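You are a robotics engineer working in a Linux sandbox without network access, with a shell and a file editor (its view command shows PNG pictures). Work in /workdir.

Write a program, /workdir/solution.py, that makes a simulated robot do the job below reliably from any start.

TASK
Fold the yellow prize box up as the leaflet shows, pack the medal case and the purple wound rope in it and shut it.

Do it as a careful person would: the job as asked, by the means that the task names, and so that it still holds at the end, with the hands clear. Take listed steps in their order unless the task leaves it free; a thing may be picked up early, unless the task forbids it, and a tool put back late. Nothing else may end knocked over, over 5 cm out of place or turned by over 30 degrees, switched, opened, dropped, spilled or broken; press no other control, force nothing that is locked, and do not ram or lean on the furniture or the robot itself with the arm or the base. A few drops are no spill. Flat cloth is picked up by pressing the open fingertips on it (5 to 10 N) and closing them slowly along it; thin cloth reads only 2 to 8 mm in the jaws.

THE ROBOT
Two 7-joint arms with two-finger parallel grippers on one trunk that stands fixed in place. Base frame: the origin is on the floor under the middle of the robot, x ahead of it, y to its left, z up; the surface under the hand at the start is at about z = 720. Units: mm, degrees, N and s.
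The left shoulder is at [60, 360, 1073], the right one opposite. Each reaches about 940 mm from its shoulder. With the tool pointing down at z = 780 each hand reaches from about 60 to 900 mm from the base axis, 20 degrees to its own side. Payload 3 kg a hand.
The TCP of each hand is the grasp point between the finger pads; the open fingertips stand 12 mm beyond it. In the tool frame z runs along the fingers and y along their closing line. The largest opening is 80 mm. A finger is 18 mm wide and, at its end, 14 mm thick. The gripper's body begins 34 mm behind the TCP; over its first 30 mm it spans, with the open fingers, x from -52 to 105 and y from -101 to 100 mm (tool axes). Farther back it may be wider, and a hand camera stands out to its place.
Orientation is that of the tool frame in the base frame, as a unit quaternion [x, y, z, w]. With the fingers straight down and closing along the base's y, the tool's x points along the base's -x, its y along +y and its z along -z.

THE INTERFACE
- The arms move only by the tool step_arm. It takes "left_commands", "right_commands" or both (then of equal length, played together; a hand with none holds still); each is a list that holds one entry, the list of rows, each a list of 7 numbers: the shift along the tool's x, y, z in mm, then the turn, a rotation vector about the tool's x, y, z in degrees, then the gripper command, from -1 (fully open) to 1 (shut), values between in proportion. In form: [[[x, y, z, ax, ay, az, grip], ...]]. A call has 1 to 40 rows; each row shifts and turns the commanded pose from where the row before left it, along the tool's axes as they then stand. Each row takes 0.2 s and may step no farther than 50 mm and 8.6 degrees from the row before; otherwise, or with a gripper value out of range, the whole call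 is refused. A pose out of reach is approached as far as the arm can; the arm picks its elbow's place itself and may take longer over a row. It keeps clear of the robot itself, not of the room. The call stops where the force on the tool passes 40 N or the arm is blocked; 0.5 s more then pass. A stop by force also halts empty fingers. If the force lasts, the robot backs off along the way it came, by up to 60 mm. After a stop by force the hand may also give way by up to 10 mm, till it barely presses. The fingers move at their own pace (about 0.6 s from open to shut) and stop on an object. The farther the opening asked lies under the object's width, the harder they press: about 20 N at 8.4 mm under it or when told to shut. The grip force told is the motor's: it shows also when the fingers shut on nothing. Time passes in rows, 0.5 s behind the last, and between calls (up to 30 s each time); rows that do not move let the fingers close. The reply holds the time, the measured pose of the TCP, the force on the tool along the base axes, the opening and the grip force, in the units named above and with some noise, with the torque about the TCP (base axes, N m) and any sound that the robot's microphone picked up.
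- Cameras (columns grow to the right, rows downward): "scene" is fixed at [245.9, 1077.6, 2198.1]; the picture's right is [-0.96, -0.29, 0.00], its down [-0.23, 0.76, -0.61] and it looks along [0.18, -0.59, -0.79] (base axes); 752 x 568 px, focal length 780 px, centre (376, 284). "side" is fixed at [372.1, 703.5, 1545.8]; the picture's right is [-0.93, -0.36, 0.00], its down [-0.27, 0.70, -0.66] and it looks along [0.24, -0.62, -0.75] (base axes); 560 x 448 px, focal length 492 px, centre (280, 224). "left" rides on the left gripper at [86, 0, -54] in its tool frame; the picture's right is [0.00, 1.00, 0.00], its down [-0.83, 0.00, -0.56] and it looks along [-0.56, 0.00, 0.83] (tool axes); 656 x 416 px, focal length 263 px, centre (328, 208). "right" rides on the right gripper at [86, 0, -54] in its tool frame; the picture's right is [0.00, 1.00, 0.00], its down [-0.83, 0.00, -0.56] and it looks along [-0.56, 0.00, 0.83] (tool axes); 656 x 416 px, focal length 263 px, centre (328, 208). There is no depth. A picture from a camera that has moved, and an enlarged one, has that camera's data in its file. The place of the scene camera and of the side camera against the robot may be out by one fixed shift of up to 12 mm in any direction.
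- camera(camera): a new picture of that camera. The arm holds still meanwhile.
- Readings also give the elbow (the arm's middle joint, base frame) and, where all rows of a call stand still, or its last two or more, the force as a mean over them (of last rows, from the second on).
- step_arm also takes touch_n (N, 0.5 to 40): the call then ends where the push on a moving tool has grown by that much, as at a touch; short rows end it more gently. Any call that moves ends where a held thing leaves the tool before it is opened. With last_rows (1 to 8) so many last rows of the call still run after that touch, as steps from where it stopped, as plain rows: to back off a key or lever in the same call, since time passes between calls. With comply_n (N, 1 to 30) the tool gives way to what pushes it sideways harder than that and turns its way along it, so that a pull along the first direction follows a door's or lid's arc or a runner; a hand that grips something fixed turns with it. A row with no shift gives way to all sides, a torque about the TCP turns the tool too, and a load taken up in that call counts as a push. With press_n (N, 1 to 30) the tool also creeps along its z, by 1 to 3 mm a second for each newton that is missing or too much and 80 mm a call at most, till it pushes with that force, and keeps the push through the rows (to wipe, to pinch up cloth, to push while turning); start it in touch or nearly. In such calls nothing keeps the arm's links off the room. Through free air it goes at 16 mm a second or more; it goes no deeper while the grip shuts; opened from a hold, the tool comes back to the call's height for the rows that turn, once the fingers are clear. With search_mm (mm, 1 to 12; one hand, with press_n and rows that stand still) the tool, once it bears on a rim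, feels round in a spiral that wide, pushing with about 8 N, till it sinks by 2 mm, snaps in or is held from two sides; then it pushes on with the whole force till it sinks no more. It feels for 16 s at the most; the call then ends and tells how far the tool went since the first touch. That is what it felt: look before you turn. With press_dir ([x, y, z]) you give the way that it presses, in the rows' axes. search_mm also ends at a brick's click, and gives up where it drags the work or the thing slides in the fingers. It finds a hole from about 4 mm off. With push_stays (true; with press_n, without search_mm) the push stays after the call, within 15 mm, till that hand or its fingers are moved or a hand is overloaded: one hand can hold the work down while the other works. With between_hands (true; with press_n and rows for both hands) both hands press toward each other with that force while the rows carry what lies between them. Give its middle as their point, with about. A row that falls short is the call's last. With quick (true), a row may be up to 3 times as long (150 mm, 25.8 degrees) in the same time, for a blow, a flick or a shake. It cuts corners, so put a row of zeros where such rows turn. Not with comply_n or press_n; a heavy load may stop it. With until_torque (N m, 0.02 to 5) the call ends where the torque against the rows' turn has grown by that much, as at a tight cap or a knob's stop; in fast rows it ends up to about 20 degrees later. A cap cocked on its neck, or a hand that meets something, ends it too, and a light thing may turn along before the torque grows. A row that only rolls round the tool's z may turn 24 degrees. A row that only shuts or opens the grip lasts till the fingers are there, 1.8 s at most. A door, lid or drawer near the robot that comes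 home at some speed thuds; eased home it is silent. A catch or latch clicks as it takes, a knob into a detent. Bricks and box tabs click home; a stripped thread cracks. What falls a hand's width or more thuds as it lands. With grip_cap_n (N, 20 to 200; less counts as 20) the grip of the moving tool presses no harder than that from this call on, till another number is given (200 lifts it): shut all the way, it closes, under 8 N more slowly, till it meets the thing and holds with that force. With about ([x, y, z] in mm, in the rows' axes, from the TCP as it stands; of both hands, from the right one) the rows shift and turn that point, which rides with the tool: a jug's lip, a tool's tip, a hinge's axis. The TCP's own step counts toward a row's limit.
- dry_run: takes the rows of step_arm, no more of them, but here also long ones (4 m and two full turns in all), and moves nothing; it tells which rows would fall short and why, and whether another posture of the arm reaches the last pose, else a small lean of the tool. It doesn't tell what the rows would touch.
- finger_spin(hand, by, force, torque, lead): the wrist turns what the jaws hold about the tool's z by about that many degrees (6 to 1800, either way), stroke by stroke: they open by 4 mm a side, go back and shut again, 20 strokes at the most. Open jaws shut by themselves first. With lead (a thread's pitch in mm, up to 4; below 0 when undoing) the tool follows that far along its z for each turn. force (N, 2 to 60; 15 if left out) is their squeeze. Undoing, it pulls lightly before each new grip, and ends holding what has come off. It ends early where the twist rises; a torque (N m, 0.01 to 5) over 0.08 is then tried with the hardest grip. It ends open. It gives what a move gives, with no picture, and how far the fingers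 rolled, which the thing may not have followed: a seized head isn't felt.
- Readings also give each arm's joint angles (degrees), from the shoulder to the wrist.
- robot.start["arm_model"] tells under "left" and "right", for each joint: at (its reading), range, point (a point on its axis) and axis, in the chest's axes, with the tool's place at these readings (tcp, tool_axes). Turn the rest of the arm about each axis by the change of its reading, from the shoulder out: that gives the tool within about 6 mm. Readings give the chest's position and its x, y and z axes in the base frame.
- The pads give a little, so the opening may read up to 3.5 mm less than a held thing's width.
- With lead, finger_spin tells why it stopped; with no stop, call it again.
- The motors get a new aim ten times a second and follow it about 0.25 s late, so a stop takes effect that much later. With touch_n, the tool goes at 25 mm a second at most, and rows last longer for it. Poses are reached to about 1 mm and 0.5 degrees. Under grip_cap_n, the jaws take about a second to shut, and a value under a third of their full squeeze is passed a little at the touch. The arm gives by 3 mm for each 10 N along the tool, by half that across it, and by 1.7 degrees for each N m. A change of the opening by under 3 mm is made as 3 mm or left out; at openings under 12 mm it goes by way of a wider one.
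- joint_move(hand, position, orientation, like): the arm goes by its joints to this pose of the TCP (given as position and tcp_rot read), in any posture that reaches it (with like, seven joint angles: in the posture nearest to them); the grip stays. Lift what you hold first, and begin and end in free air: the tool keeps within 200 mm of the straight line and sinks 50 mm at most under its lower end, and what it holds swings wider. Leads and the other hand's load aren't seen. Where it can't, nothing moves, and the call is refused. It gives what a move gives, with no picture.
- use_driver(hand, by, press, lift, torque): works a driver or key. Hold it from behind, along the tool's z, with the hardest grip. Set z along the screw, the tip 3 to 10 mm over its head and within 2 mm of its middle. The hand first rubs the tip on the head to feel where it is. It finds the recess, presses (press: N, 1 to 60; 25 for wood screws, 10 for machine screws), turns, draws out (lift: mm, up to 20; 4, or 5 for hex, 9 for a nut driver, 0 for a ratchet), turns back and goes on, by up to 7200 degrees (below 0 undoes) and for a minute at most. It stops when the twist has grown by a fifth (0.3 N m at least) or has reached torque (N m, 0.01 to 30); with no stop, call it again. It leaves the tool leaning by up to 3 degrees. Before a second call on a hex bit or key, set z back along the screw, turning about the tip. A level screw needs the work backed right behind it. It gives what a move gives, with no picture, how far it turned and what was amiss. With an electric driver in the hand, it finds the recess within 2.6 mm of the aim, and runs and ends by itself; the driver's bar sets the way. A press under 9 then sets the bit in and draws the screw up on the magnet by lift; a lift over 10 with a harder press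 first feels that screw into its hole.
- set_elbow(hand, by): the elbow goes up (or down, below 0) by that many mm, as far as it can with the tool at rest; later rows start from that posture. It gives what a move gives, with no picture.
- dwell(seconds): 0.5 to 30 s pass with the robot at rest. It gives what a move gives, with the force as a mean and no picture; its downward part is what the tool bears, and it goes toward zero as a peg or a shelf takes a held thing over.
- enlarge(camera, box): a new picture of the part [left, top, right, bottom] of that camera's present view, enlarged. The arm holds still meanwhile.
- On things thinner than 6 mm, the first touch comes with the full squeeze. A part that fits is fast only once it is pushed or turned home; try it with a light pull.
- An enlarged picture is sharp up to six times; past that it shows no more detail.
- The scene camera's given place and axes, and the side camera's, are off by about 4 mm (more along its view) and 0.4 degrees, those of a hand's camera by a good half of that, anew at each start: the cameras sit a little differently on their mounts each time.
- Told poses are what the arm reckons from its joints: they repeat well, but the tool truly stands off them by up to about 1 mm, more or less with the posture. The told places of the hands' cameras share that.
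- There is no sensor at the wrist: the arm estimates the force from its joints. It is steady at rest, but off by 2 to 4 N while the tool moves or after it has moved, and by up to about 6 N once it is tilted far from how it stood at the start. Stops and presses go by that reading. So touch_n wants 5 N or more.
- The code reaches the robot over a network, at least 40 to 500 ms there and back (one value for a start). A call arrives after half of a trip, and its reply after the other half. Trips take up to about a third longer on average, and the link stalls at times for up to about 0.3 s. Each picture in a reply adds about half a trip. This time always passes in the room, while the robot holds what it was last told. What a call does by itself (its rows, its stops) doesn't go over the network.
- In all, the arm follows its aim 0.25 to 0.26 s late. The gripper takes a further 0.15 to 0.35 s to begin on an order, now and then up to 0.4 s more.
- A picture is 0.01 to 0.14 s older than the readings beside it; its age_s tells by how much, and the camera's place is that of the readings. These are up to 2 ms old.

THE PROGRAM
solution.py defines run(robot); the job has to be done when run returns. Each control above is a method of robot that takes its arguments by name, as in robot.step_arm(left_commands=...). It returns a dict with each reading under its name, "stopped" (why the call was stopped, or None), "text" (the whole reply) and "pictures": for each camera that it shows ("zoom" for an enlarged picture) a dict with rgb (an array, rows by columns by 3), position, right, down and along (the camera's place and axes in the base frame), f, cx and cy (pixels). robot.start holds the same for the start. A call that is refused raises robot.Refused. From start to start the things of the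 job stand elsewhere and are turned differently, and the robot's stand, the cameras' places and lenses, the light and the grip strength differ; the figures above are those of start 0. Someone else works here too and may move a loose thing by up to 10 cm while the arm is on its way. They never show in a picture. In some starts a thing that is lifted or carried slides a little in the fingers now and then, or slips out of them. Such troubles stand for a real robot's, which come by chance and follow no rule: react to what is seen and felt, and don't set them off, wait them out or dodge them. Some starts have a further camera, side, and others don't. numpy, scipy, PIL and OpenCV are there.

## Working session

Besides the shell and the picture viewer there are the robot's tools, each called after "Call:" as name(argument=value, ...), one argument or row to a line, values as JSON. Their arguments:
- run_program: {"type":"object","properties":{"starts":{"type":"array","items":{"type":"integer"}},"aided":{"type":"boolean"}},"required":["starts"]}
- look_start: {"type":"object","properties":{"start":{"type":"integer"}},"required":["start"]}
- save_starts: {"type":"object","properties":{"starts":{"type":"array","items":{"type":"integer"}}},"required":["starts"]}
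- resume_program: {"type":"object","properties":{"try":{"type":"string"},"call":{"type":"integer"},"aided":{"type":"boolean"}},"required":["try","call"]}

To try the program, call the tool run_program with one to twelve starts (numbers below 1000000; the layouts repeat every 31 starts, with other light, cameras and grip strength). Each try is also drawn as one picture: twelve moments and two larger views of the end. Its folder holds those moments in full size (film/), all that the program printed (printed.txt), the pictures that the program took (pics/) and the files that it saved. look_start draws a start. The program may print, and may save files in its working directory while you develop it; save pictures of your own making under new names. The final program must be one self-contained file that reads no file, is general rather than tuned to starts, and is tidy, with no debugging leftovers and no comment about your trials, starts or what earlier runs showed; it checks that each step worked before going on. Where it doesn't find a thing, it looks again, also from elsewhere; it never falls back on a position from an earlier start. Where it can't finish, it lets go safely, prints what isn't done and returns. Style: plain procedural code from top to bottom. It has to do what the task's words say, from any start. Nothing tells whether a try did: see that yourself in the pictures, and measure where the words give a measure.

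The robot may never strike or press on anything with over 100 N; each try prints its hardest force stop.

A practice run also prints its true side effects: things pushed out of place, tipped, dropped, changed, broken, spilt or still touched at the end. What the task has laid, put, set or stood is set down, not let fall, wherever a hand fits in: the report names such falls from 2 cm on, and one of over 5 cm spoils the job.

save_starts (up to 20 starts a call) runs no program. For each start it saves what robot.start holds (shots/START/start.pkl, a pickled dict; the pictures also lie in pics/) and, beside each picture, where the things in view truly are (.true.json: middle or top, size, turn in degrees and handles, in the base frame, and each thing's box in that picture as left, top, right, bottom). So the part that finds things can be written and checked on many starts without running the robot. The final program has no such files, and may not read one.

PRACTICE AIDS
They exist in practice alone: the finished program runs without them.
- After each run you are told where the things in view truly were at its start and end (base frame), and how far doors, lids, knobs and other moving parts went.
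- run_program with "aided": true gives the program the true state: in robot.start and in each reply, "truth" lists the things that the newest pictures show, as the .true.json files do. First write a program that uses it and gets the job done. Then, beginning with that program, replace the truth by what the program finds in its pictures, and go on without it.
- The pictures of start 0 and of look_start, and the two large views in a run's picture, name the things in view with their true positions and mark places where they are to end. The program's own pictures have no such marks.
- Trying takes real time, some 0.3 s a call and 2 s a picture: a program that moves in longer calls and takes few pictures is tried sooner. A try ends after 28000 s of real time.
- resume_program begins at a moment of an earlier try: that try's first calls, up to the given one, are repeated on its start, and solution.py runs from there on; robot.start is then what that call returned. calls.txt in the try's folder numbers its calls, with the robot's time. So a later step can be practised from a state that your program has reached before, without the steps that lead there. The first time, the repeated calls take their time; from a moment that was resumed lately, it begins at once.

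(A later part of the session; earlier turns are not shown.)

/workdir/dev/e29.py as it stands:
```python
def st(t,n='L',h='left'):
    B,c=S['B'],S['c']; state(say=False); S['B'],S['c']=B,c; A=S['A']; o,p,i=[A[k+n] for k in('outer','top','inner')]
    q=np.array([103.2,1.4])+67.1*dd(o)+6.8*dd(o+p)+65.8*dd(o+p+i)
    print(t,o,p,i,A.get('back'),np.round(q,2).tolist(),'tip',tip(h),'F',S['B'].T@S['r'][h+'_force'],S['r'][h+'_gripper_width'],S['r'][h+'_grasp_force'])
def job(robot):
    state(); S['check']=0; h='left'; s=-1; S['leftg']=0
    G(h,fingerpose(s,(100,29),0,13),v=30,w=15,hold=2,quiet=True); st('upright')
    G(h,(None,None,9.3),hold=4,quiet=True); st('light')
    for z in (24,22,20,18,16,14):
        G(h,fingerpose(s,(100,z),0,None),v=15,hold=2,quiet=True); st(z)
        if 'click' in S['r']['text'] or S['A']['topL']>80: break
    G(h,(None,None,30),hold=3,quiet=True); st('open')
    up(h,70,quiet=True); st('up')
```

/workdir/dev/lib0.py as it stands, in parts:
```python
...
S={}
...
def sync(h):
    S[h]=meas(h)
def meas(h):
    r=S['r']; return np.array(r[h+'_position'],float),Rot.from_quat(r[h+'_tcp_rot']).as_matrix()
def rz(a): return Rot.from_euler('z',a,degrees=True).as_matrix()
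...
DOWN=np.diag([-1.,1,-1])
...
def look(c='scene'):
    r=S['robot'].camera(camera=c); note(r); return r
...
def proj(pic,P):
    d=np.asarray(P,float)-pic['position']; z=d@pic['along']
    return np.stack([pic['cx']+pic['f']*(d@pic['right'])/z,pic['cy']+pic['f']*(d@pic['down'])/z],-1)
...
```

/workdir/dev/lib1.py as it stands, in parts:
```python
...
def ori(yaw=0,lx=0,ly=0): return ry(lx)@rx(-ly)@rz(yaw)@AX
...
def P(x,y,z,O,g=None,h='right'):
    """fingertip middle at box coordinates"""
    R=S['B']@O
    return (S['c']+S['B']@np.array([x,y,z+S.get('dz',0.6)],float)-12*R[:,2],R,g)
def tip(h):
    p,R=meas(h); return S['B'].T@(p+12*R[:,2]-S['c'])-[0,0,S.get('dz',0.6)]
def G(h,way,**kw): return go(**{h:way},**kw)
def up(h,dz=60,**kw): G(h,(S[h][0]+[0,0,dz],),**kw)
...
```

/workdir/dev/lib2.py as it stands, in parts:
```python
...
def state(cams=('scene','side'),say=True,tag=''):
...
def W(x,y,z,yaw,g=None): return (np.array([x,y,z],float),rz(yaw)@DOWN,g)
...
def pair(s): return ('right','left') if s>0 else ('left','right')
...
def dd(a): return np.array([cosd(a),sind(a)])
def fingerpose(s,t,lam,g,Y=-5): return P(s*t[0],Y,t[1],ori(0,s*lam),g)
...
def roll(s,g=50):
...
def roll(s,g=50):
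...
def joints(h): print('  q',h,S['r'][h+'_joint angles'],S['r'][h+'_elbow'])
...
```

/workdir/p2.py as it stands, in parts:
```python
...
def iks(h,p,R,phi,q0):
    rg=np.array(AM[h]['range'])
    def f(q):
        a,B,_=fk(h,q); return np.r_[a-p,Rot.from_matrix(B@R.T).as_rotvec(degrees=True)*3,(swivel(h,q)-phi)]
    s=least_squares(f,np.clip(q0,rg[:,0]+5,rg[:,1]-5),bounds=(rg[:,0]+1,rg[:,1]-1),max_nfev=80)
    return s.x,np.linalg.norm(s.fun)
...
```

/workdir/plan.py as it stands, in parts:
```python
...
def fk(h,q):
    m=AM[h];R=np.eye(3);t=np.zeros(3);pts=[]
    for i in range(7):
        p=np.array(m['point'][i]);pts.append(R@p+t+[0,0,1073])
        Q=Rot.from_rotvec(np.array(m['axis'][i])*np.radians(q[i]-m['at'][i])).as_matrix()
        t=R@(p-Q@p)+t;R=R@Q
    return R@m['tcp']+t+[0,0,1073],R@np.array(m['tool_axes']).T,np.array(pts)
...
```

```bash
cd /workdir; python3 - <<'E'
s=open('dev/e29.py').read()
s=s[:s.index('def job')]+'''def job(robot):
    state(); S['check']=0; h='left'; s=-1; S['leftg']=0
    def w(): return (S['r'][h+'_gripper_width'],S['r'][h+'_grasp_force'],round(S['r']['time_s'],1))
    G(h,fingerpose(s,(100,28),0,0),v=30,w=15,hold=2,quiet=True); st('upright')
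    for pre in (0,14):
      for g in (7,8,8.6,9.2,10,11):
        o=[pre,g]
        G(h,(None,None,pre),hold=3,quiet=True); o.append(w())
        G(h,(None,None,g),hold=0,quiet=True); o.append(w())
        G(h,(None,),hold=3,quiet=True); o.append(w())
        G(h,fingerpose(s,(100,26),0,None),v=15,hold=2,quiet=True); o.append(w())
        G(h,fingerpose(s,(100,28),0,None),v=15,hold=2,quiet=True); o.append(w())
        print(*o)
    st('end')
'''
open('dev/e29.py','w').write(s)
E
./m dev/e29.py
```

```text
(no output)
```

Call:
resume_program(
  try="runs/072_start18",
  call=269,
  aided=true,
)

```text
start 18: the program ran to its end; ended at 530 s after 67 calls; force stops 0; side effects: prize box left side is still touched; prize box left inner is still touched; picture: runs/076_start18/film.png
truly, at the start (base frame, mm): yellow prize box middle [506.0, 49.0, 721.0], turned -82.0 degrees; medal case middle [592.0, -296.0, 728.0], turned 169.0 degrees; yellow prize box inside top [510.0, 50.0, 723.0], turned -82.0 degrees; purple wound rope middle [644.0, 465.0, 736.0], turned -83.0 degrees; yellow prize box right inner wall middle [534.0, -159.0, 721.0], turned to 0.0 degrees (shut 90.0, open 0.0); yellow prize box right wall top middle [529.0, -123.0, 721.0], turned to 0.0 degrees (shut 90.0, open 0.0); yellow prize box right outer wall middle [524.0, -86.0, 721.0], turned to -0.0 degrees (shut 90.0, open 0.0); yellow prize box right front ear middle [436.0, -86.0, 721.0], turned to -0.0 degrees (shut 90.0, open 0.0); yellow prize box right back ear middle [609.0, -63.0, 721.0], turned to 0.0 degrees (shut 90.0, open 0.0); yellow prize box left inner wall middle [479.0, 258.0, 721.0], turned to 0.0 degrees (shut 90.0, open 0.0); yellow prize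 box left wall top middle [484.0, 222.0, 721.0], turned to 0.0 degrees (shut 90.0, open 0.0); yellow prize box right lid wing middle [696.0, -43.0, 721.0], turned to 0.0 degrees (shut 90.0, open 0.0); yellow prize box left back ear middle [577.0, 184.0, 721.0], turned to 0.0 degrees (shut 90.0, open 0.0); yellow prize box left outer wall middle [488.0, 185.0, 721.0], turned to -0.0 degrees (shut 90.0, open 0.0); yellow prize box front wall middle [418.0, 38.0, 721.0], turned to 0.0 degrees (shut 90.0, open 0.0); yellow prize box left lid wing middle [666.0, 188.0, 721.0], turned to 0.0 degrees (shut 90.0, open 0.0)
truly, at the end (base frame, mm): yellow prize box middle [443.0, 20.0, 722.0], turned -90.0 degrees; medal case middle [592.0, -296.0, 728.0], turned 169.0 degrees; yellow prize box inside top [447.0, 20.0, 724.0], turned -90.0 degrees; purple wound rope middle [644.0, 465.0, 736.0], turned -83.0 degrees; yellow prize box left inner wall middle [444.0, 116.0, 759.0], turned to 109.0 degrees (shut 90.0, open 0.0); yellow prize box left outer wall middle [444.0, 123.0, 757.0], turned to 89.8 degrees (shut 90.0, open 0.0); yellow prize box left front ear middle [411.0, 120.0, 757.0], turned to 89.5 degrees (shut 90.0, open 0.0); yellow prize box left wall top middle [444.0, 120.0, 791.0], turned to 68.9 degrees (shut 90.0, open 0.0); yellow prize box front wall middle [385.0, 20.0, 755.0], turned to 85.2 degrees (shut 90.0, open 0.0); yellow prize box left lid wing middle [517.0, 136.0, 843.0], turned to 0.2 degrees (shut 90.0, open 0.0); yellow prize box back wall middle [504.0, 20.0, 756.0], turned to 81.9 degrees (shut 90.0, open 0.0); yellow prize box right lid wing middle [515.0, -98.0, 841.0], turned to 0.1 degrees (shut 90.0, open 0.0); yellow prize box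 right inner wall middle [442.0, -183.0, 760.0], turned to 0.6 degrees (shut 90.0, open 0.0); yellow prize box right wall top middle [442.0, -149.0, 746.0], turned to 0.5 degrees (shut 90.0, open 0.0); yellow prize box lid middle [516.0, 19.0, 842.0], turned to -0.1 degrees (shut 90.0, open 0.0); yellow prize box right front ear middle [409.0, -80.0, 756.0], turned to 89.2 degrees (shut 90.0, open 0.0)
truly, parts that move: yellow prize box right inner wall turns from 90 (shut) to 0 (open) degrees: 0 at the start, 0 to 0.8 on the way, 0.6 at the end; yellow prize box right wall top turns from 90 (shut) to 0 (open) degrees: 0 at the start, 0 to 0.6 on the way, 0.5 at the end; yellow prize box right outer wall turns from 90 (shut) to 0 (open) degrees: -0 at the start, -0 to 22.4 on the way, 21.2 at the end; yellow prize box right front ear turns from 90 (shut) to 0 (open) degrees: -0 at the start, -0 to 89.5 on the way, 89.2 at the end; yellow prize box right back ear turns from 90 (shut) to 0 (open) degrees: 0 at the start, 0 to 0 on the way, 0 at the end; yellow prize box left inner wall turns from 90 (shut) to 0 (open) degrees: 0 at the start, 0 to 119.2 on the way, 109 at the end; yellow prize box left wall top turns from 90 (shut) to 0 (open) degrees: 0 at the start, 0 to 69.6 on the way, 68.9 at the end; yellow prize box right lid wing turns from 90 (shut) to 0 (open) degrees: 0 at the start, 0 to 0.2 on the way, 0.1 at the end
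 [] t=438 box [443.4  20.3] -90.3 tilt 0 back=82 fearL=90 front=86 innerL=113 innerR=1 outerL=90 outerR=22 topL=67 topR=1
upright 90.4 60.6 119.1 81.6 [96.9, 6.0] tip [-101.2   -4.3   29.7] F [-2.6  0.4  8.4] 8.8 32.0
0 7 (8.8, 32.2, 441.9) (8.8, 32.0, 443.2) (8.8, 32.1, 444.7) (8.8, 32.1, 445.9) (8.8, 32.4, 447.2)
0 8 (8.8, 32.1, 448.7) (8.8, 32.4, 449.9) (8.8, 32.4, 451.4) (8.8, 32.1, 452.7) (8.8, 32.0, 453.9)
0 8.6 (8.8, 32.3, 455.4) (8.8, 32.3, 456.7) (8.8, 32.4, 458.1) (8.8, 31.6, 459.4) (8.8, 31.1, 460.7)
0 9.2 (8.8, 32.1, 462.1) (9.1, 5.5, 464.0) (9.1, 5.4, 465.5) (9.4, 6.5, 466.8) (9.4, 6.5, 468.1)
0 10 (8.8, 45.2, 469.9) (10.1, 1.4, 471.5) (10.1, 1.1, 473.0) (10.1, 1.3, 474.2) (10.1, 1.1, 475.5)
0 11 (8.8, 38.4, 477.2) (9.4, 5.5, 479.1) (10.9, 1.3, 480.5) (10.9, 1.7, 481.8) (10.9, 1.1, 483.1)
14 7 (14.0, 0.6, 484.5) (9.1, 14.8, 485.6) (9.1, 14.7, 487.1) (9.1, 13.7, 488.3) (9.1, 14.2, 489.6)
14 8 (14.3, 1.3, 495.8) (9.1, 37.3, 496.9) (9.4, 6.0, 498.3) (9.4, 6.4, 499.6) (9.4, 6.2, 500.9)
14 8.6 (14.6, 0.9, 503.4) (9.1, 38.1, 504.5) (9.1, 37.6, 505.9) (9.1, 37.7, 507.2) (9.1, 37.8, 508.5)
14 9.2 (14.0, 0.9, 510.3) (9.4, 4.9, 511.6) (9.4, 5.1, 513.0) (9.4, 5.5, 514.3) (9.4, 5.1, 515.5)
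14 10 (13.8, 1.1, 517.6) (9.9, 1.6, 518.6) (9.9, 1.2, 520.1) (9.9, 1.1, 521.4) (9.9, 0.9, 522.6)
14 11 (14.0, 1.2, 524.3) (11.2, 0.9, 525.5) (11.2, 1.0, 527.0) (11.2, 1.2, 528.3) (11.2, 0.7, 529.5)
end 89.8 68.9 109.0 81.9 [94.46, 5.22] tip [-100.6   -4.6   26.7] F [-1.9  0.8 -0.2] 11.2 0.7
```

```bash
cd /workdir; cat >> dev/lib2.py <<'E'
def wst(t,s):
    h=pair(s)[0]; n='RL'[s<0]
    B,c=S['B'],S['c']; state(say=False); S['B'],S['c']=B,c; A=S['A']; o,p,i=[A[k+n] for k in('outer','top','inner')]
    q=np.array([103.2,1.4])+67.1*dd(o)+6.8*dd(o+p)+65.8*dd(o+p+i)
    print(t,o,p,i,A.get('back'),np.round(q,2).tolist(),'tip',tip(h),'F',S['B'].T@S['r'][h+'_force'],S['r'][h+'_gripper_width'],S['r'][h+'_grasp_force'])
def tuckin(s):
    h,o=pair(s)
    G(h,fingerpose(s,(90,29),-12,None),v=30,w=20,quiet=True)
    G(h,fingerpose(s,(103,29),-12,0),hold=5,v=15,grip_cap_n=200,quiet=True); wst('shut',s)
def latch(s):
    h,o=pair(s)
    for g in (9.7,9.3,10):
        G(h,fingerpose(s,(100,28),0,g),v=30,w=15,hold=3,quiet=True,grip_cap_n=20); wst('upright',s)
        G(h,fingerpose(s,(100,23),0,g),v=15,quiet=True); 
        r=G(h,(None,),hold=10,press_n=30,quiet=True); wst('pressed',s)
        G(h,fingerpose(s,(100,28),0,g),v=30,quiet=True)
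        if 'click' in r['text']: break
        G(h,(None,None,0),hold=4,quiet=True)
    else: raise Short
E
cat > dev/e29.py <<'E'
def job(robot):
    state(); S['A'].update(front=86,bearL=90,bearR=89,fearL=90,fearR=90,outerR=22); S['leftg']=0
    S['moving']=['outerL','topL','innerL']
    latch(-1)
    G('left',(None,None,0),hold=5,grip_cap_n=30); state()
    roll(1); joints('left'); joints('right')
    G('right',fingerpose(1,(90,28),18,36),v=30,hold=2,quiet=True)
    G('left',(None,None,30),hold=3,quiet=True); G('left',[P(-100,-5,90,ori(0),30),P(-200,-5,130,ori(0),30)],quiet=True)
    tuckin(1); latch(1)
    G('right',(None,None,30),hold=3,quiet=True); up('right',70,quiet=True); state(tag='up')
E
./m dev/e29.py
```

```text
(no output)
```

Call:
resume_program(
  try="runs/072_start18",
  call=269,
  aided=true,
)

```text
start 18: the program ran to its end; ended at 441 s after 5 calls; force stops 0; side effects: prize box left side is still touched; prize box left inner is still touched; picture: runs/077_start18/film.png
truly, at the start (base frame, mm): yellow prize box middle [506.0, 49.0, 721.0], turned -82.0 degrees; medal case middle [592.0, -296.0, 728.0], turned 169.0 degrees; yellow prize box inside top [510.0, 50.0, 723.0], turned -82.0 degrees; purple wound rope middle [644.0, 465.0, 736.0], turned -83.0 degrees; yellow prize box right inner wall middle [534.0, -159.0, 721.0], turned to 0.0 degrees (shut 90.0, open 0.0); yellow prize box right wall top middle [529.0, -123.0, 721.0], turned to 0.0 degrees (shut 90.0, open 0.0); yellow prize box right outer wall middle [524.0, -86.0, 721.0], turned to -0.0 degrees (shut 90.0, open 0.0); yellow prize box right front ear middle [436.0, -86.0, 721.0], turned to -0.0 degrees (shut 90.0, open 0.0); yellow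 prize box right back ear middle [609.0, -63.0, 721.0], turned to 0.0 degrees (shut 90.0, open 0.0); yellow prize box left inner wall middle [479.0, 258.0, 721.0], turned to 0.0 degrees (shut 90.0, open 0.0); yellow prize box left wall top middle [484.0, 222.0, 721.0], turned to 0.0 degrees (shut 90.0, open 0.0); yellow prize box right lid wing middle [696.0, -43.0, 721.0], turned to 0.0 degrees (shut 90.0, open 0.0); yellow prize box left back ear middle [577.0, 184.0, 721.0], turned to 0.0 degrees (shut 90.0, open 0.0); yellow prize box left outer wall middle [488.0, 185.0, 721.0], turned to -0.0 degrees (shut 90.0, open 0.0); yellow prize box front wall middle [418.0, 38.0, 721.0], turned to 0.0 degrees (shut 90.0, open 0.0); yellow prize box left lid wing middle [666.0, 188.0, 721.0], turned to 0.0 degrees (shut 90.0, open 0.0)
truly, at the end (base frame, mm): yellow prize box middle [444.0, 20.0, 722.0], turned -90.0 degrees; medal case middle [592.0, -296.0, 728.0], turned 169.0 degrees; yellow prize box inside top [448.0, 20.0, 723.0], turned -90.0 degrees; purple wound rope middle [644.0, 465.0, 736.0], turned -83.0 degrees; yellow prize box left inner wall middle [445.0, 116.0, 758.0], turned to 112.4 degrees (shut 90.0, open 0.0); yellow prize box left outer wall middle [445.0, 123.0, 755.0], turned to 90.3 degrees (shut 90.0, open 0.0); yellow prize box left front ear middle [411.0, 120.0, 756.0], turned to 89.8 degrees (shut 90.0, open 0.0); yellow prize box left wall top middle [445.0, 119.0, 790.0], turned to 67.6 degrees (shut 90.0, open 0.0); yellow prize box left lid wing middle [518.0, 136.0, 841.0], turned to 0.2 degrees (shut 90.0, open 0.0); yellow prize box front wall middle [386.0, 20.0, 755.0], turned to 85.6 degrees (shut 90.0, open 0.0); yellow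 prize box back wall middle [504.0, 19.0, 755.0], turned to 81.7 degrees (shut 90.0, open 0.0); yellow prize box right lid wing middle [516.0, -98.0, 841.0], turned to 0.2 degrees (shut 90.0, open 0.0); yellow prize box right inner wall middle [442.0, -182.0, 763.0], turned to 0.8 degrees (shut 90.0, open 0.0); yellow prize box right wall top middle [443.0, -149.0, 748.0], turned to 0.6 degrees (shut 90.0, open 0.0); yellow prize box lid middle [517.0, 19.0, 841.0], turned to -0.1 degrees (shut 90.0, open 0.0); yellow prize box right outer wall middle [443.0, -115.0, 734.0], turned to 22.3 degrees (shut 90.0, open 0.0)
truly, parts that move: yellow prize box right inner wall turns from 90 (shut) to 0 (open) degrees: 0 at the start, 0 to 0.8 on the way, 0.8 at the end; yellow prize box right wall top turns from 90 (shut) to 0 (open) degrees: 0 at the start, 0 to 0.6 on the way, 0.6 at the end; yellow prize box right outer wall turns from 90 (shut) to 0 (open) degrees: -0 at the start, -0 to 22.4 on the way, 22.3 at the end; yellow prize box right front ear turns from 90 (shut) to 0 (open) degrees: -0 at the start, -0 to -0 on the way, -0 at the end; yellow prize box right back ear turns from 90 (shut) to 0 (open) degrees: 0 at the start, 0 to 0 on the way, 0 at the end; yellow prize box left inner wall turns from 90 (shut) to 0 (open) degrees: 0 at the start, 0 to 113.2 on the way, 112.4 at the end; yellow prize box left wall top turns from 90 (shut) to 0 (open) degrees: 0 at the start, 0 to 68 on the way, 67.6 at the end; yellow prize box right lid wing turns from 90 (shut) to 0 (open) degrees: 0 at the start, 0 to 0.2 on the way, 0.2 at the end
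 [] t=438 box [443.4  20.3] -90.3 tilt 0 back=82 fearL=90 front=86 innerL=113 innerR=1 outerL=90 outerR=22 topL=67 topR=1
   >> stopped in row 6 (left hand): the held thing left the tool; the commanded pose is now the measured one
STOP stopped in row 6 (left hand): the held thing left the tool; 
 [FAILED] t=440 box [444.   19.6] -90.5 tilt 0 back=82 bearL?=90 bearR?=89 fearL=90 fearR?=90 front=86 innerL=112 innerR=1 outerL=90 outerR=22 topL=68 topR=1
```

```bash
cd /workdir; cat >> dev/lib2.py <<'E'
def latch(s):
    h,o=pair(s)
    for g in (9.7,9.3,10):
        G(h,fingerpose(s,(100,28),0,None),v=30,w=15,quiet=True,grip_cap_n=20)
        S['lax']=1
        G(h,(None,None,g),hold=3,quiet=True); wst('upright',s)
        G(h,fingerpose(s,(100,23),0,g),v=15,quiet=True); 
        r=G(h,(None,),hold=10,press_n=30,quiet=True); wst('pressed',s)
        G(h,fingerpose(s,(100,27),0,g),v=30,quiet=True)
        S['lax']=0
        if 'click' in r['text']: break
        G(h,(None,None,0),hold=4,quiet=True)
    else: raise Short
E
./m dev/e29.py
```

```text
(no output)
```

Call:
resume_program(
  try="runs/072_start18",
  call=269,
  aided=true,
)

```text
start 18: the program ran to its end; ended at 460 s after 19 calls; force stops 0; side effects: prize box right inner is still touched; prize box left side is still touched; prize box left inner is still touched; prize box left roll is still touched; picture: runs/078_start18/film.png
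truly, at the start (base frame, mm): yellow prize box middle [506.0, 49.0, 721.0], turned -82.0 degrees; medal case middle [592.0, -296.0, 728.0], turned 169.0 degrees; yellow prize box inside top [510.0, 50.0, 723.0], turned -82.0 degrees; purple wound rope middle [644.0, 465.0, 736.0], turned -83.0 degrees; yellow prize box right inner wall middle [534.0, -159.0, 721.0], turned to 0.0 degrees (shut 90.0, open 0.0); yellow prize box right wall top middle [529.0, -123.0, 721.0], turned to 0.0 degrees (shut 90.0, open 0.0); yellow prize box right outer wall middle [524.0, -86.0, 721.0], turned to -0.0 degrees (shut 90.0, open 0.0); yellow prize box right front ear middle [436.0, -86.0, 721.0], turned to -0.0 degrees (shut 90.0, open 0.0); yellow prize box right back ear middle [609.0, -63.0, 721.0], turned to 0.0 degrees (shut 90.0, open 0.0); yellow prize box left inner wall middle [479.0, 258.0, 721.0], turned to 0.0 degrees (shut 90.0, open 0.0); yellow prize box left wall top middle [484.0, 222.0, 721.0], turned to 0.0 degrees (shut 90.0, open 0.0); yellow prize box right lid wing middle [696.0, -43.0, 721.0], turned to 0.0 degrees (shut 90.0, open 0.0); yellow prize box left back ear middle [577.0, 184.0, 721.0], turned to 0.0 degrees (shut 90.0, open 0.0); yellow prize box left outer wall middle [488.0, 185.0, 721.0], turned to -0.0 degrees (shut 90.0, open 0.0); yellow prize box front wall middle [418.0, 38.0, 721.0], turned to 0.0 degrees (shut 90.0, open 0.0); yellow prize box left lid wing middle [666.0, 188.0, 721.0], turned to 0.0 degrees (shut 90.0, open 0.0)
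truly, at the end (base frame, mm): yellow prize box middle [445.0, 19.0, 722.0], turned -90.0 degrees; medal case middle [592.0, -296.0, 728.0], turned 169.0 degrees; purple wound rope middle [644.0, 465.0, 736.0], turned -83.0 degrees; yellow prize box left inner wall middle [445.0, 116.0, 756.0], turned to 93.7 degrees (shut 90.0, open 0.0); yellow prize box left outer wall middle [445.0, 122.0, 755.0], turned to 89.9 degrees (shut 90.0, open 0.0); yellow prize box left front ear middle [413.0, 119.0, 754.0], turned to 89.5 degrees (shut 90.0, open 0.0); yellow prize box right inner wall middle [444.0, -51.0, 812.0], turned to 13.6 degrees (shut 90.0, open 0.0); yellow prize box right wall top middle [444.0, -81.0, 792.0], turned to 43.6 degrees (shut 90.0, open 0.0); yellow prize box left wall top middle [445.0, 119.0, 789.0], turned to 86.7 degrees (shut 90.0, open 0.0); yellow prize box right outer wall middle [444.0, -84.0, 756.0], turned to 90.4 degrees (shut 90.0, open 0.0); yellow prize box right front ear middle [412.0, -81.0, 755.0], turned to 90.0 degrees (shut 90.0, open 0.0); yellow prize box right lid wing middle [508.0, -98.0, 843.0], turned to 0.2 degrees (shut 90.0, open 0.0); yellow prize box left lid wing middle [510.0, 136.0, 842.0], turned to 0.2 degrees (shut 90.0, open 0.0); yellow prize box front wall middle [388.0, 19.0, 755.0], turned to 88.1 degrees (shut 90.0, open 0.0); yellow prize box back wall middle [503.0, 19.0, 755.0], turned to 85.7 degrees (shut 90.0, open 0.0); yellow prize box lid middle [509.0, 19.0, 842.0], turned to -0.1 degrees (shut 90.0, open 0.0)
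truly, parts that move: yellow prize box right inner wall turns from 90 (shut) to 0 (open) degrees: 0 at the start, 0 to 13.6 on the way, 13.6 at the end; yellow prize box right wall top turns from 90 (shut) to 0 (open) degrees: 0 at the start, 0 to 43.6 on the way, 43.6 at the end; yellow prize box right outer wall turns from 90 (shut) to 0 (open) degrees: -0 at the start, -0 to 90.4 on the way, 90.4 at the end; yellow prize box right front ear turns from 90 (shut) to 0 (open) degrees: -0 at the start, -0 to 90 on the way, 90 at the end; yellow prize box right back ear turns from 90 (shut) to 0 (open) degrees: 0 at the start, 0 to 90.1 on the way, 90.1 at the end; yellow prize box left inner wall turns from 90 (shut) to 0 (open) degrees: 0 at the start, 0 to 114.3 on the way, 93.7 at the end; yellow prize box left wall top turns from 90 (shut) to 0 (open) degrees: 0 at the start, 0 to 86.7 on the way, 86.7 at the end; yellow prize box right lid wing turns from 90 (shut) to 0 (open) degrees: 0 at the start, 0 to 0.2 on the way, 0.2 at the end
 [] t=438 box [443.4  20.3] -90.3 tilt 0 back=82 fearL=90 front=86 innerL=113 innerR=1 outerL=90 outerR=22 topL=67 topR=1
upright 90.1 68.7 111.3 81.7 [96.86, 5.16] tip [-101.2   -4.5   29.3] F [-1.   2.  -0.7] 9.4 7.4
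   >> heard: click, click
pressed 90.0 81.9 98.4 82.9 [96.81, 3.66] tip [-100.9   -4.    23.6] F [-6.4 -6.6 31.4] 10.4 5.6
t=450.3 L [-100.2   -3.8   23. ] e=[-0.1  1.2 -4. ] a=0.1 F=[-6.  -0.2 20.8] w=9.1 | 
 [] t=450 box [444.7  19.1] -90.2 tilt 0 back=85 bearL?=90 bearR?=89 fearL=90 fearR?=90 front=88 innerL=94 innerR=1 outerL=90 outerR=22 topL=87 topR=1
   >> right hand out of reach, approached as far as the arm can: row 8 (row 8: the arm would meet the other arm; short by 7.0 mm and 1.0 degrees)
t=459.1 R [90.8 -4.9 87.4] e=[ 7.4  0.1 21.4] a=2.7 F=[ 2.2 -0.8  0.7] w=49.4 | 
time_s: 459.1
left_position: [440.0, 120.5, 755.6]
left_tcp_rot: [0.002, 1.0, 0.0, 0.0]
left_force: [1.8, 4.2, 20.0]
left_wrist_torque: [0.11, -0.18, 0.18]
left_gripper_width: 9.1
left_grasp_force: 29.5
left_joint angles: [-90.1, -40.4, 132.7, 137.9, 68.9, 30.7, -15.7]
left_elbow: [121.0, 113.1, 1276.9]
right_position: [439.4, -76.3, 819.1]
right_tcp_rot: [0.004, 0.98, 0.197, 0.002]
right_force: [-0.8, -2.2, 0.7]
right_wrist_torque: [0.06, -0.08, 0.21]
right_gripper_width: 49.4
right_grasp_force: 0.1
right_joint angles: [79.4, 21.9, -40.7, 140.8, 81.6, 30.6, -32.4]
right_elbow: [144.9, -197.0, 1343.1]
right hand out of reach, approached as far as the arm can: row 8 (row 8: the arm would meet the other arm; short by 7.0 mm and 1.0 degrees)
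right joints allow a turn about the tool's z of: [50.0, -10.0]
chest position: [-0.4, -0.1, 1073.0]
chest axes: [[1.0, 0.0, 0.0003], [0.0, 1.0, 0.0001], [-0.0003, -0.0001, 1.0]]
stops so far: 1, the hardest at 40 N
 [FAILED] t=459 box [444.5  19. ] -90.3 tilt 0 back?=85 bearL?=90 bearR=90 fearL=90 fearR=90 front=88 innerL=94 innerR=14 outerL=90 outerR=90 topL=87 topR=44
```

```bash
cd /workdir; cut -c1-40 runs/078_start18/calls.txt | sed -n '270,290p' | tr '\n' ';'; echo; cat > p3.py <<'E'
__name__='x'; exec(open('p2.py').read())
for h,sg in(('left',1),('right',-1)):
  for p in ([480,250*sg,950],[540,115*sg,760],[440,115*sg,760]):
    for phi in (0,15,30):
        q,e=iks(h,np.array(p,float),DOWN,phi,np.array([0,20,10*sg,130,0,40,0.])); P_=fk(h,q)[2]
        print(h,p,phi,q,round(e,1),P_[3],P_[5])
E
python3 p3.py | tail -18
```

```text
270 437.8 s camera;271 438.1 s camera;272 440.2 s step_arm;273 442.1 s step_arm;274 442.2 s camera;275 442.5 s camera;276 443.6 s step_arm;277 446.5 s step_arm;278 446.7 s camera;279 447.0 s camera;280 448.0 s step_arm;281 450.3 s step_arm;282 450.4 s camera;283 450.7 s camera;284 453.1 s step_arm;285 456.8 s step_arm;286 459.1 s step_arm;287 459.3 s camera;288 459.5 s camera;
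left [480, 250, 950] 0 [ 14.7  -8.3  -0.  148.3  -0.   40.1  14.7] 0.0 [  94.6  350.9 1397.7] [ 394.9  272.3 1157. ]
left [480, 250, 950] 15 [ 74.8 -16.7 -61.5 147.5 -21.8  42.7  30.6] 0.0 [ 116.1  430.  1387.1] [ 404.4  294.8 1157. ]
left [480, 250, 950] 30 [ 89.  -30.2 -75.8 145.8 -39.6  49.8  43.5] 0.0 [ 137.6  502.5 1356.5] [ 416.2  310.6 1157. ]
left [540, 115, 760] 0 [ 27.   32.1   0.  127.2  -0.   20.7  27. ] 0.0 [ 271.8  251.9 1296.9] [461.7 155.  967. ]
left [540, 115, 760] 15 [ -1.9  36.2  25.3 125.2 -35.6  25.7  51.8] 0.0 [ 307.8  332.8 1284.1] [485.7 184.2 967. ]
left [540, 115, 760] 30 [-20.5  45.1  43.5 122.7 -57.1  35.5  64.8] 0.0 [ 329.3  400.  1253.4] [502.5 194.6 967. ]
left [440, 115, 760] 0 [ 32.8  24.5   0.  143.9  -0.   11.6  32.8] 0.0 [ 233.1  248.4 1326.5] [366.1 162.7 967. ]
left [440, 115, 760] 15 [ -5.4  30.   30.  140.3 -48.6  19.4  68. ] 0.0 [ 282.8  339.6 1311. ] [407.1 196.6 967. ]
left [440, 115, 760] 30 [-25.6  40.3  48.4 137.7 -68.   31.4  79.7] 0.0 [ 308.6  410.7 1278.7] [424.3 201.5 967. ]
right [480, -250, 950] 0 [ 14.7  -8.4  -0.  148.3  -0.   40.1  14.7] 0.0 [  94.5 -351.  1397.6] [ 394.9 -272.3 1157.1]
right [480, -250, 950] 15 [ 74.7 -16.7 -61.5 147.5 -21.8  42.7  30.6] 0.0 [ 116.  -430.  1387.1] [ 404.3 -294.8 1157.1]
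right [480, -250, 950] 30 [ 89.  -30.2 -75.7 145.8 -39.6  49.8  43.5] 0.0 [ 137.4 -502.6 1356.5] [ 416.2 -310.6 1157.1]
right [540, -115, 760] 0 [ 27.   32.1   0.  127.2  -0.   20.7  27.1] 0.0 [ 271.7 -251.9 1297. ] [ 461.6 -155.   967.1]
right [540, -115, 760] 15 [ -1.9  36.2  25.3 125.2 -35.6  25.7  51.9] 0.0 [ 307.7 -332.9 1284.1] [ 485.6 -184.2  967.1]
right [540, -115, 760] 30 [-20.5  45.1  43.5 122.7 -57.1  35.5  64.8] 0.0 [ 329.2 -400.1 1253.5] [ 502.5 -194.6  967.1]
right [440, -115, 760] 0 [ 32.8  24.4   0.  143.9  -0.   11.6  32.8] 0.0 [ 233.  -248.5 1326.6] [ 366.  -162.7  967.1]
right [440, -115, 760] 15 [ -5.4  30.   30.  140.3 -48.6  19.4  68.1] 0.0 [ 282.7 -339.7 1311.1] [ 407.1 -196.6  967.1]
right [440, -115, 760] 30 [-25.6  40.3  48.4 137.8 -68.   31.4  79.7] 0.0 [ 308.5 -410.8 1278.7] [ 424.3 -201.6  967.1]
```

```bash
cd /workdir; cat >> dev/lib2.py <<'E'
def jm(h,pose,like=(-2,36,25,125,-35,26,52)):
    p,R,_=pose
    r=S['robot'].joint_move(hand=h,position=list(map(float,p)),orientation=list(map(float,Rot.from_matrix(R).as_quat())),like=list(like)); S['r']=r; S[h]=(p,R); joints(h)
    if np.linalg.norm(meas(h)[0]-p)>3: print(r['text'])
    sync(h)
E
cat > dev/e29.py <<'E'
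def job(robot):
    state(); S['A'].update(front=86,bearL=90,bearR=89,fearL=90,fearR=90,outerR=22); S['leftg']=0
    S['moving']=['outerL','topL','innerL','bearL','fearL']; S['check']=0
    up('left',2); G('left',(S['left'][0]+[95,0,0],),v=80); 
    G('left',(None,None,30),hold=3,quiet=True); up('left',70,quiet=True); state(tag='moved'); S['check']=1
    jm('left',P(-100,-5,110,ori(0))); jm('right',P(250,-5,150,ori(0)))
    G('left',P(-100,-5,32,ori(0),30)); G('left',(None,None,0),hold=4,grip_cap_n=30); joints('left')
    roll(1); joints('left'); joints('right')
    G('right',fingerpose(1,(90,28),18,36),v=30,hold=2,quiet=True)
    G('left',(None,None,30),hold=3,quiet=True); G('left',[P(-100,-5,90,ori(0),30),P(-200,-5,130,ori(0),30)],quiet=True)
    tuckin(1); latch(1)
    G('right',(None,None,30),hold=3,quiet=True); up('right',70,quiet=True); state(tag='up')
E
./m dev/e29.py
```

```text
(no output)
```

Call:
resume_program(
  try="runs/078_start18",
  call=281,
  aided=true,
)

```text
start 18: the program ran to its end; ended at 527 s after 59 calls; force stops 0; side effects: prize box right side is still touched; prize box right inner is still touched; prize box right roll is still touched; picture: runs/079_start18/film.png
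truly, at the start (base frame, mm): yellow prize box middle [506.0, 49.0, 721.0], turned -82.0 degrees; medal case middle [592.0, -296.0, 728.0], turned 169.0 degrees; yellow prize box inside top [510.0, 50.0, 723.0], turned -82.0 degrees; purple wound rope middle [644.0, 465.0, 736.0], turned -83.0 degrees; yellow prize box right inner wall middle [534.0, -159.0, 721.0], turned to 0.0 degrees (shut 90.0, open 0.0); yellow prize box right wall top middle [529.0, -123.0, 721.0], turned to 0.0 degrees (shut 90.0, open 0.0); yellow prize box right outer wall middle [524.0, -86.0, 721.0], turned to -0.0 degrees (shut 90.0, open 0.0); yellow prize box right front ear middle [436.0, -86.0, 721.0], turned to -0.0 degrees (shut 90.0, open 0.0); yellow prize box right back ear middle [609.0, -63.0, 721.0], turned to 0.0 degrees (shut 90.0, open 0.0); yellow prize box left inner wall middle [479.0, 258.0, 721.0], turned to 0.0 degrees (shut 90.0, open 0.0); yellow prize box left wall top middle [484.0, 222.0, 721.0], turned to 0.0 degrees (shut 90.0, open 0.0); yellow prize box right lid wing middle [696.0, -43.0, 721.0], turned to 0.0 degrees (shut 90.0, open 0.0); yellow prize box left back ear middle [577.0, 184.0, 721.0], turned to 0.0 degrees (shut 90.0, open 0.0); yellow prize box left outer wall middle [488.0, 185.0, 721.0], turned to -0.0 degrees (shut 90.0, open 0.0); yellow prize box front wall middle [418.0, 38.0, 721.0], turned to 0.0 degrees (shut 90.0, open 0.0); yellow prize box left lid wing middle [666.0, 188.0, 721.0], turned to 0.0 degrees (shut 90.0, open 0.0)
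truly, at the end (base frame, mm): yellow prize box middle [538.0, 16.0, 722.0], turned -91.0 degrees; medal case middle [592.0, -296.0, 728.0], turned 169.0 degrees; purple wound rope middle [644.0, 465.0, 736.0], turned -83.0 degrees; yellow prize box right inner wall middle [537.0, -81.0, 755.0], turned to 88.8 degrees (shut 90.0, open 0.0); yellow prize box right outer wall middle [537.0, -87.0, 755.0], turned to 89.6 degrees (shut 90.0, open 0.0); yellow prize box right front ear middle [506.0, -84.0, 754.0], turned to 89.5 degrees (shut 90.0, open 0.0); yellow prize box right wall top middle [537.0, -84.0, 788.0], turned to 91.6 degrees (shut 90.0, open 0.0); yellow prize box left lid wing middle [596.0, 132.0, 844.0], turned to 0.2 degrees (shut 90.0, open 0.0); yellow prize box right lid wing middle [594.0, -102.0, 842.0], turned to 0.1 degrees (shut 90.0, open 0.0); yellow prize box front wall middle [482.0, 17.0, 756.0], turned to 89.4 degrees (shut 90.0, open 0.0); yellow prize box back wall middle [594.0, 16.0, 756.0], turned to 89.4 degrees (shut 90.0, open 0.0); yellow prize box left wall top middle [539.0, 116.0, 791.0], turned to 85.0 degrees (shut 90.0, open 0.0); yellow prize box left outer wall middle [539.0, 120.0, 757.0], turned to 89.6 degrees (shut 90.0, open 0.0); yellow prize box lid middle [595.0, 15.0, 843.0], turned to -0.1 degrees (shut 90.0, open 0.0); yellow prize box left inner wall middle [539.0, 112.0, 758.0], turned to 94.4 degrees (shut 90.0, open 0.0); yellow prize box left front ear middle [508.0, 116.0, 756.0], turned to 89.5 degrees (shut 90.0, open 0.0)
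truly, parts that move: yellow prize box right inner wall turns from 90 (shut) to 0 (open) degrees: 0 at the start, 0 to 112 on the way, 88.8 at the end; yellow prize box right wall top turns from 90 (shut) to 0 (open) degrees: 0 at the start, 0 to 98 on the way, 91.6 at the end; yellow prize box right outer wall turns from 90 (shut) to 0 (open) degrees: -0 at the start, -0 to 90.4 on the way, 89.6 at the end; yellow prize box right front ear turns from 90 (shut) to 0 (open) degrees: -0 at the start, -0 to 90 on the way, 89.5 at the end; yellow prize box right back ear turns from 90 (shut) to 0 (open) degrees: 0 at the start, 0 to 90.1 on the way, 89.5 at the end; yellow prize box left inner wall turns from 90 (shut) to 0 (open) degrees: 0 at the start, 0 to 114.3 on the way, 94.4 at the end; yellow prize box left wall top turns from 90 (shut) to 0 (open) degrees: 0 at the start, 0 to 86.7 on the way, 85 at the end; yellow prize box right lid wing turns from 90 (shut) to 0 (open) degrees: 0 at the start, 0 to 0.2 on the way, 0.1 at the end
 [] t=450 box [444.7  19.1] -90.2 tilt 0 back=85 fearL=90 front=88 innerL=94 innerR=1 outerL=90 outerR=22 topL=87 topR=1
t=451.6 L [-101.7   -5.2   22.9] e=[-0.1 -0.  -2. ] a=0.1 F=[-4.   2.8 16.9] w=9.1 | 
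t=453.5 L [-100.3   88.    22.8] e=[ 1.7 -1.8 -2.1] a=0.2 F=[-3.6 -5.5 17. ] w=9.1 | 
 [moved] t=457 box [538.   17.5] -90.6 tilt 0 back=86 bearL?=90 bearR?=89 fearL=90 fearR=89 front=88 innerL=94 innerR=1 outerL=90 outerR?=22 topL=86 topR=1
  q left [-12.0, 25.0, 37.2, 129.9, -28.0, 32.8, 46.1] [259.1, 350.9, 1331.9]
  q right [-25.5, 11.2, 39.5, 139.5, -13.3, 32.7, 25.1] [193.9, -365.9, 1371.0]
t=466.3 L [-100.3   -5.5   32.7] e=[-0.4 -0.5  0.7] a=0.2 F=[-2.3 -0.8 -1. ] w=30.2 | 
t=469.0 L [-100.7   -5.3   32.2] e=[-0.7 -0.3  0.2] a=0.2 F=[-1.2  0.2 -0.7] w=9.4 | 
  q left [-4.0, 35.3, 27.1, 126.6, -37.2, 26.0, 52.5] [304.9, 339.1, 1288.9]
 [level] t=477 box [537.9  16.8] -90.6 tilt 0 back=86 bearL?=90 bearR=90 fearL=90 fearR=90 front=88 innerL=94 innerR=12 outerL=90 outerR=89 topL=86 topR=74
 [down] t=480 box [538.   16.9] -90.6 tilt 0 back?=86 bearL?=90 bearR=90 fearL=90 fearR=90 front=88 innerL=94 innerR=38 outerL=90 outerR=89 topL=86 topR=98
  q left [-3.9, 35.3, 27.1, 126.6, -37.1, 26.0, 52.5] [304.8, 339.2, 1288.0]
  q right [-4.3, 38.6, 30.5, 130.1, 2.7, 8.1, 17.2] [314.9, -336.9, 1276.1]
shut 90.4 70.0 110.0 86.3 [96.78, 4.98] tip [101.5  -3.7  30.6] F [-1.1 -1.3  4. ] 11.4 44.5
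upright 90.0 70.2 109.9 86.3 [96.92, 5.0] tip [99.9 -4.5 30.3] F [ 0.6  1.2 -0.7] 10.4 8.7
   >> heard: click, click
pressed 90.3 89.7 90.7 89.3 [96.85, 2.7] tip [98.4 -2.7 23.3] F [ 3.2 -8.2 29.8] 10.4 4.1
upright 89.6 89.6 90.8 89.3 [96.87, 2.79] tip [98.7 -3.1 23.6] F [0.2 0.4 0.1] 9.6 4.2
pressed 89.7 90.7 89.7 89.4 [96.87, 2.65] tip [98.7 -2.9 23.3] F [ 1.7 -3.3 29.4] 9.6 5.2
upright 89.6 89.8 89.6 89.4 [95.72, 2.78] tip [99.6 -3.7 23.5] F [ 0.  -0.7  0.3] 11.4 0.0
pressed 90.1 91.5 88.9 89.4 [96.86, 2.51] tip [99.2 -3.5 23.1] F [ 2.4 -2.1 29.4] 10.7 1.7
 [FAILED] t=526 box [538.  16.] -90.6 tilt 1 back=89 bearL?=90 bearR=90 fearL?=90 fearR=90 front=89 innerL=94 innerR=89 outerL=90 outerR=90 topL=85 topR=92
```

```bash
cd /workdir; cut -c1-40 runs/079_start18/calls.txt | tail -32 | tr '\n' ';'; echo; python3 -c "
import json
for s in (0,18):
  for x in (lambda d:d.get('things',d) if isinstance(d,dict) else d)(json.load(open(f'shots/{s}/pics/000_scene.true.json'))):
    if 'rope' in x['name'] or 'medal' in x['name']: print(x)
"; ls shots/18 shots/18/pics
cat > dev/e30.py <<'E'
def job(robot):
    state(); S['check']=0
    r=S['truth']['purple wound rope']; c=np.array(r['centre'],float); a=r['yaw']; print(r)
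    def snap(h,Pw,mm):
        pic=look(h)['pictures'][h]
        u,v=proj(pic,Pw); s=pic['f']*mm/np.linalg.norm(Pw-pic['position'])
        S['robot'].enlarge(camera=h,box=[int(max(0,u-s*1.5)),int(max(0,v-s)),int(min(656,u+s*1.5)),int(min(416,v+s))])
    G('left',W(c[0]-20,c[1],860,a+90,80)); snap('left',c,70)
    G('left',W(c[0]-60,c[1],790,a+90,80)); snap('left',c,70)
    G('left',W(c[0],c[1],790,a+90,0))
    u=rz(a)
    for y,x in ((0,0),(25,0),(45,0),(55,0),(70,0),(-45,0),(-70,0),(0,25),(55,25)):
        p=c+u@[x,y,0]
        G('left',[W(p[0],p[1],772,a+90)],quiet=True)
        G('left',W(p[0],p[1],735,a+90)+(8,),touch_n=5,quiet=True)
        print(y,x,meas('left')[0][2]-732.6); up('left',25,quiet=True)
    state(); print(S['truth'].get('purple wound rope'))
E
./m dev/e30.py
```

```text
309 493.0 s step_arm;310 495.8 s step_arm;311 496.0 s camera;312 496.2 s camera;313 497.4 s step_arm;314 500.2 s step_arm;315 500.4 s camera;316 500.6 s camera;317 501.6 s step_arm;318 503.6 s step_arm;319 504.5 s step_arm;320 507.3 s step_arm;321 507.5 s camera;322 507.8 s camera;323 508.9 s step_arm;324 511.8 s step_arm;325 512.0 s camera;326 512.3 s camera;327 513.2 s step_arm;328 515.3 s step_arm;329 516.1 s step_arm;330 518.6 s step_arm;331 518.7 s camera;332 519.0 s camera;333 520.1 s step_arm;334 523.0 s step_arm;335 523.1 s camera;336 523.4 s camera;337 524.3 s step_arm;338 526.2 s step_arm;339 526.4 s camera;340 526.6 s camera;
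{'name': 'medal case', 'centre': [542.0, -258.0, 728.0], 'size': [52.0, 70.0, 17.0], 'yaw': 31.0, 'tilt': 0, 'foot_top_z': [720.0, 737.0], 'box': [410, 202, 429, 225]}
{'name': 'purple wound rope', 'centre': [705.0, 406.0, 736.0], 'size': [57.0, 144.0, 33.0], 'yaw': -161.0, 'tilt': 0, 'foot_top_z': [720.0, 753.0], 'box': [242, 389, 272, 455]}
{'name': 'medal case', 'centre': [592.0, -296.0, 728.0], 'size': [52.0, 70.0, 17.0], 'yaw': 169.0, 'tilt': 0, 'foot_top_z': [720.0, 737.0], 'box': [305, 392, 351, 438]}
{'name': 'purple wound rope', 'centre': [644.0, 465.0, 736.0], 'size': [57.0, 144.0, 33.0], 'yaw': -83.0, 'tilt': 0, 'foot_top_z': [720.0, 753.0], 'box': [500, 168, 560, 200]}
shots/18:
pics
start.pkl

shots/18/pics:
000_left.json
000_left.png
000_left.true.json
000_right.json
000_right.png
000_right.true.json
000_scene.json
000_scene.png
000_scene.true.json
000_side.json
000_side.png
000_side.true.json
```

Call:
run_program(
  starts=[18],
  aided=true,
)

```text
start 18: the program ran to its end; ended at 50 s after 38 calls; force stops 0; side effects: none; picture: runs/080_start18/film.png
truly, at the start (base frame, mm): yellow prize box middle [506.0, 49.0, 721.0], turned -82.0 degrees; medal case middle [592.0, -296.0, 728.0], turned 169.0 degrees; yellow prize box inside top [510.0, 50.0, 723.0], turned -82.0 degrees; purple wound rope middle [644.0, 465.0, 736.0], turned -83.0 degrees; yellow prize box right inner wall middle [534.0, -159.0, 721.0], turned to 0.0 degrees (shut 90.0, open 0.0); yellow prize box right wall top middle [529.0, -123.0, 721.0], turned to 0.0 degrees (shut 90.0, open 0.0); yellow prize box right outer wall middle [524.0, -86.0, 721.0], turned to -0.0 degrees (shut 90.0, open 0.0); yellow prize box right front ear middle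 [436.0, -86.0, 721.0], turned to -0.0 degrees (shut 90.0, open 0.0); yellow prize box right back ear middle [609.0, -63.0, 721.0], turned to 0.0 degrees (shut 90.0, open 0.0); yellow prize box left inner wall middle [479.0, 258.0, 721.0], turned to 0.0 degrees (shut 90.0, open 0.0); yellow prize box left wall top middle [484.0, 222.0, 721.0], turned to 0.0 degrees (shut 90.0, open 0.0); yellow prize box right lid wing middle [696.0, -43.0, 721.0], turned to 0.0 degrees (shut 90.0, open 0.0); yellow prize box left back ear middle [577.0, 184.0, 721.0], turned to 0.0 degrees (shut 90.0, open 0.0); yellow prize box left outer wall middle [488.0, 185.0, 721.0], turned to -0.0 degrees (shut 90.0, open 0.0); yellow prize box front wall middle [418.0, 38.0, 721.0], turned to 0.0 degrees (shut 90.0, open 0.0); yellow prize box left lid wing middle [666.0, 188.0, 721.0], turned to 0.0 degrees (shut 90.0, open 0.0)
truly, at the end (base frame, mm): yellow prize box middle [506.0, 49.0, 721.0], turned -82.0 degrees; medal case middle [592.0, -296.0, 728.0], turned 169.0 degrees; yellow prize box inside top [510.0, 50.0, 723.0], turned -82.0 degrees; purple wound rope middle [641.0, 465.0, 736.0], turned -83.0 degrees; yellow prize box right inner wall middle [534.0, -159.0, 721.0], turned to 0.0 degrees (shut 90.0, open 0.0); leaflet middle [868.0, 660.0, 853.0], turned -90.0 degrees; yellow prize box right wall top middle [529.0, -123.0, 721.0], turned to 0.0 degrees (shut 90.0, open 0.0); yellow prize box left lid wing middle [666.0, 188.0, 721.0], turned to 0.0 degrees (shut 90.0, open 0.0); yellow prize box right outer wall middle [524.0, -86.0, 721.0], turned to -0.0 degrees (shut 90.0, open 0.0); yellow prize box right front ear middle [436.0, -86.0, 721.0], turned to -0.0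 degrees (shut 90.0, open 0.0); yellow prize box left back ear middle [577.0, 184.0, 721.0], turned to 0.0 degrees (shut 90.0, open 0.0); yellow prize box left inner wall middle [479.0, 258.0, 721.0], turned to 0.0 degrees (shut 90.0, open 0.0); yellow prize box right back ear middle [609.0, -63.0, 721.0], turned to 0.0 degrees (shut 90.0, open 0.0); yellow prize box left wall top middle [484.0, 222.0, 721.0], turned to 0.0 degrees (shut 90.0, open 0.0); scrap tray middle [509.0, 720.0, 737.0], turned -90.0 degrees; yellow prize box left outer wall middle [488.0, 185.0, 721.0], turned to -0.0 degrees (shut 90.0, open 0.0)
truly, parts that move: yellow prize box right inner wall turns from 90 (shut) to 0 (open) degrees: 0 at the start, 0 to 0 on the way, 0 at the end; yellow prize box right wall top turns from 90 (shut) to 0 (open) degrees: 0 at the start, 0 to 0 on the way, 0 at the end; yellow prize box right outer wall turns from 90 (shut) to 0 (open) degrees: -0 at the start, -0 to -0 on the way, -0 at the end; yellow prize box right front ear turns from 90 (shut) to 0 (open) degrees: -0 at the start, -0 to -0 on the way, -0 at the end; yellow prize box right back ear turns from 90 (shut) to 0 (open) degrees: 0 at the start, 0 to 0 on the way, 0 at the end; yellow prize box left inner wall turns from 90 (shut) to 0 (open) degrees: 0 at the start, 0 to 0 on the way, 0 at the end; yellow prize box left wall top turns from 90 (shut) to 0 (open) degrees: 0 at the start, 0 to 0 on the way, 0 at the end; yellow prize box right lid wing turns from 90 (shut) to 0 (open) degrees: 0 at the start, 0 to 0 on the way, 0 at the end
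 [] t=0 box [506.2  49.4] -82.5 tilt 0 
{'name': 'purple wound rope', 'centre': [644.0, 465.0, 736.0], 'size': [57.0, 144.0, 33.0], 'yaw': -83.0, 'tilt': 0, 'foot_top_z': [720.0, 753.0]}
t=3.2 L [-396.6  171.2  127.5] e=[0.1 0.3 0.1] a=0.3 F=[-0.3  0.9 -0.2] w=80.1 | 
t=5.2 L [-401.1  131.1   57.2] e=[ 0.8 -0.2 -0.2] a=0.2 F=[-1.9 -0.  -0.9] w=80.1 | 
t=7.4 L [-393.5  190.9   57.6] e=[0.6 0.1 0.2] a=0.1 F=[-2.3  0.7 -1.2] w=0.0 | 
   >> stopped in row 7 (left hand): the force on the tool changed by as much as was asked; the commanded pose now lies on the row's line, as far along as th
0 0 33.10000000000002
   >> stopped in row 7 (left hand): the force on the tool changed by as much as was asked; the commanded pose now lies on the row's line, as far along as th
25 0 32.89999999999998
   >> stopped in row 11 (left hand): the force on the tool changed by as much as was asked; the commanded pose now lies on the row's line, as far along as t
45 0 28.399999999999977
   >> stopped in row 11 (left hand): the force on the tool changed by as much as was asked; the commanded pose now lies on the row's line, as far along as t
55 0 28.100000000000023
   >> stopped in row 13 (left hand): the force on the tool changed by as much as was asked; the commanded pose now lies on the row's line, as far along as t
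70 0 24.899999999999977
   >> stopped in row 7 (left hand): the force on the tool changed by as much as was asked; the commanded pose now lies on the row's line, as far along as th
-45 0 33.0
   >> stopped in row 10 (left hand): the force on the tool changed by as much as was asked; the commanded pose now lies on the row's line, as far along as t
-70 0 28.5
   >> stopped in row 6 (left hand): the force on the tool changed by as much as was asked; the commanded pose now lies on the row's line, as far along as th
0 25 33.0
   >> stopped in row 11 (left hand): the force on the tool changed by as much as was asked; the commanded pose now lies on the row's line, as far along as t
55 25 27.5
 [] t=50 box [506.3  49.3] -82.5 tilt 0 
{'name': 'purple wound rope', 'centre': [641.0, 465.0, 736.0], 'size': [57.0, 144.0, 33.0], 'yaw': -83.0, 'tilt': 0, 'foot_top_z': [720.0, 753.0]}
```

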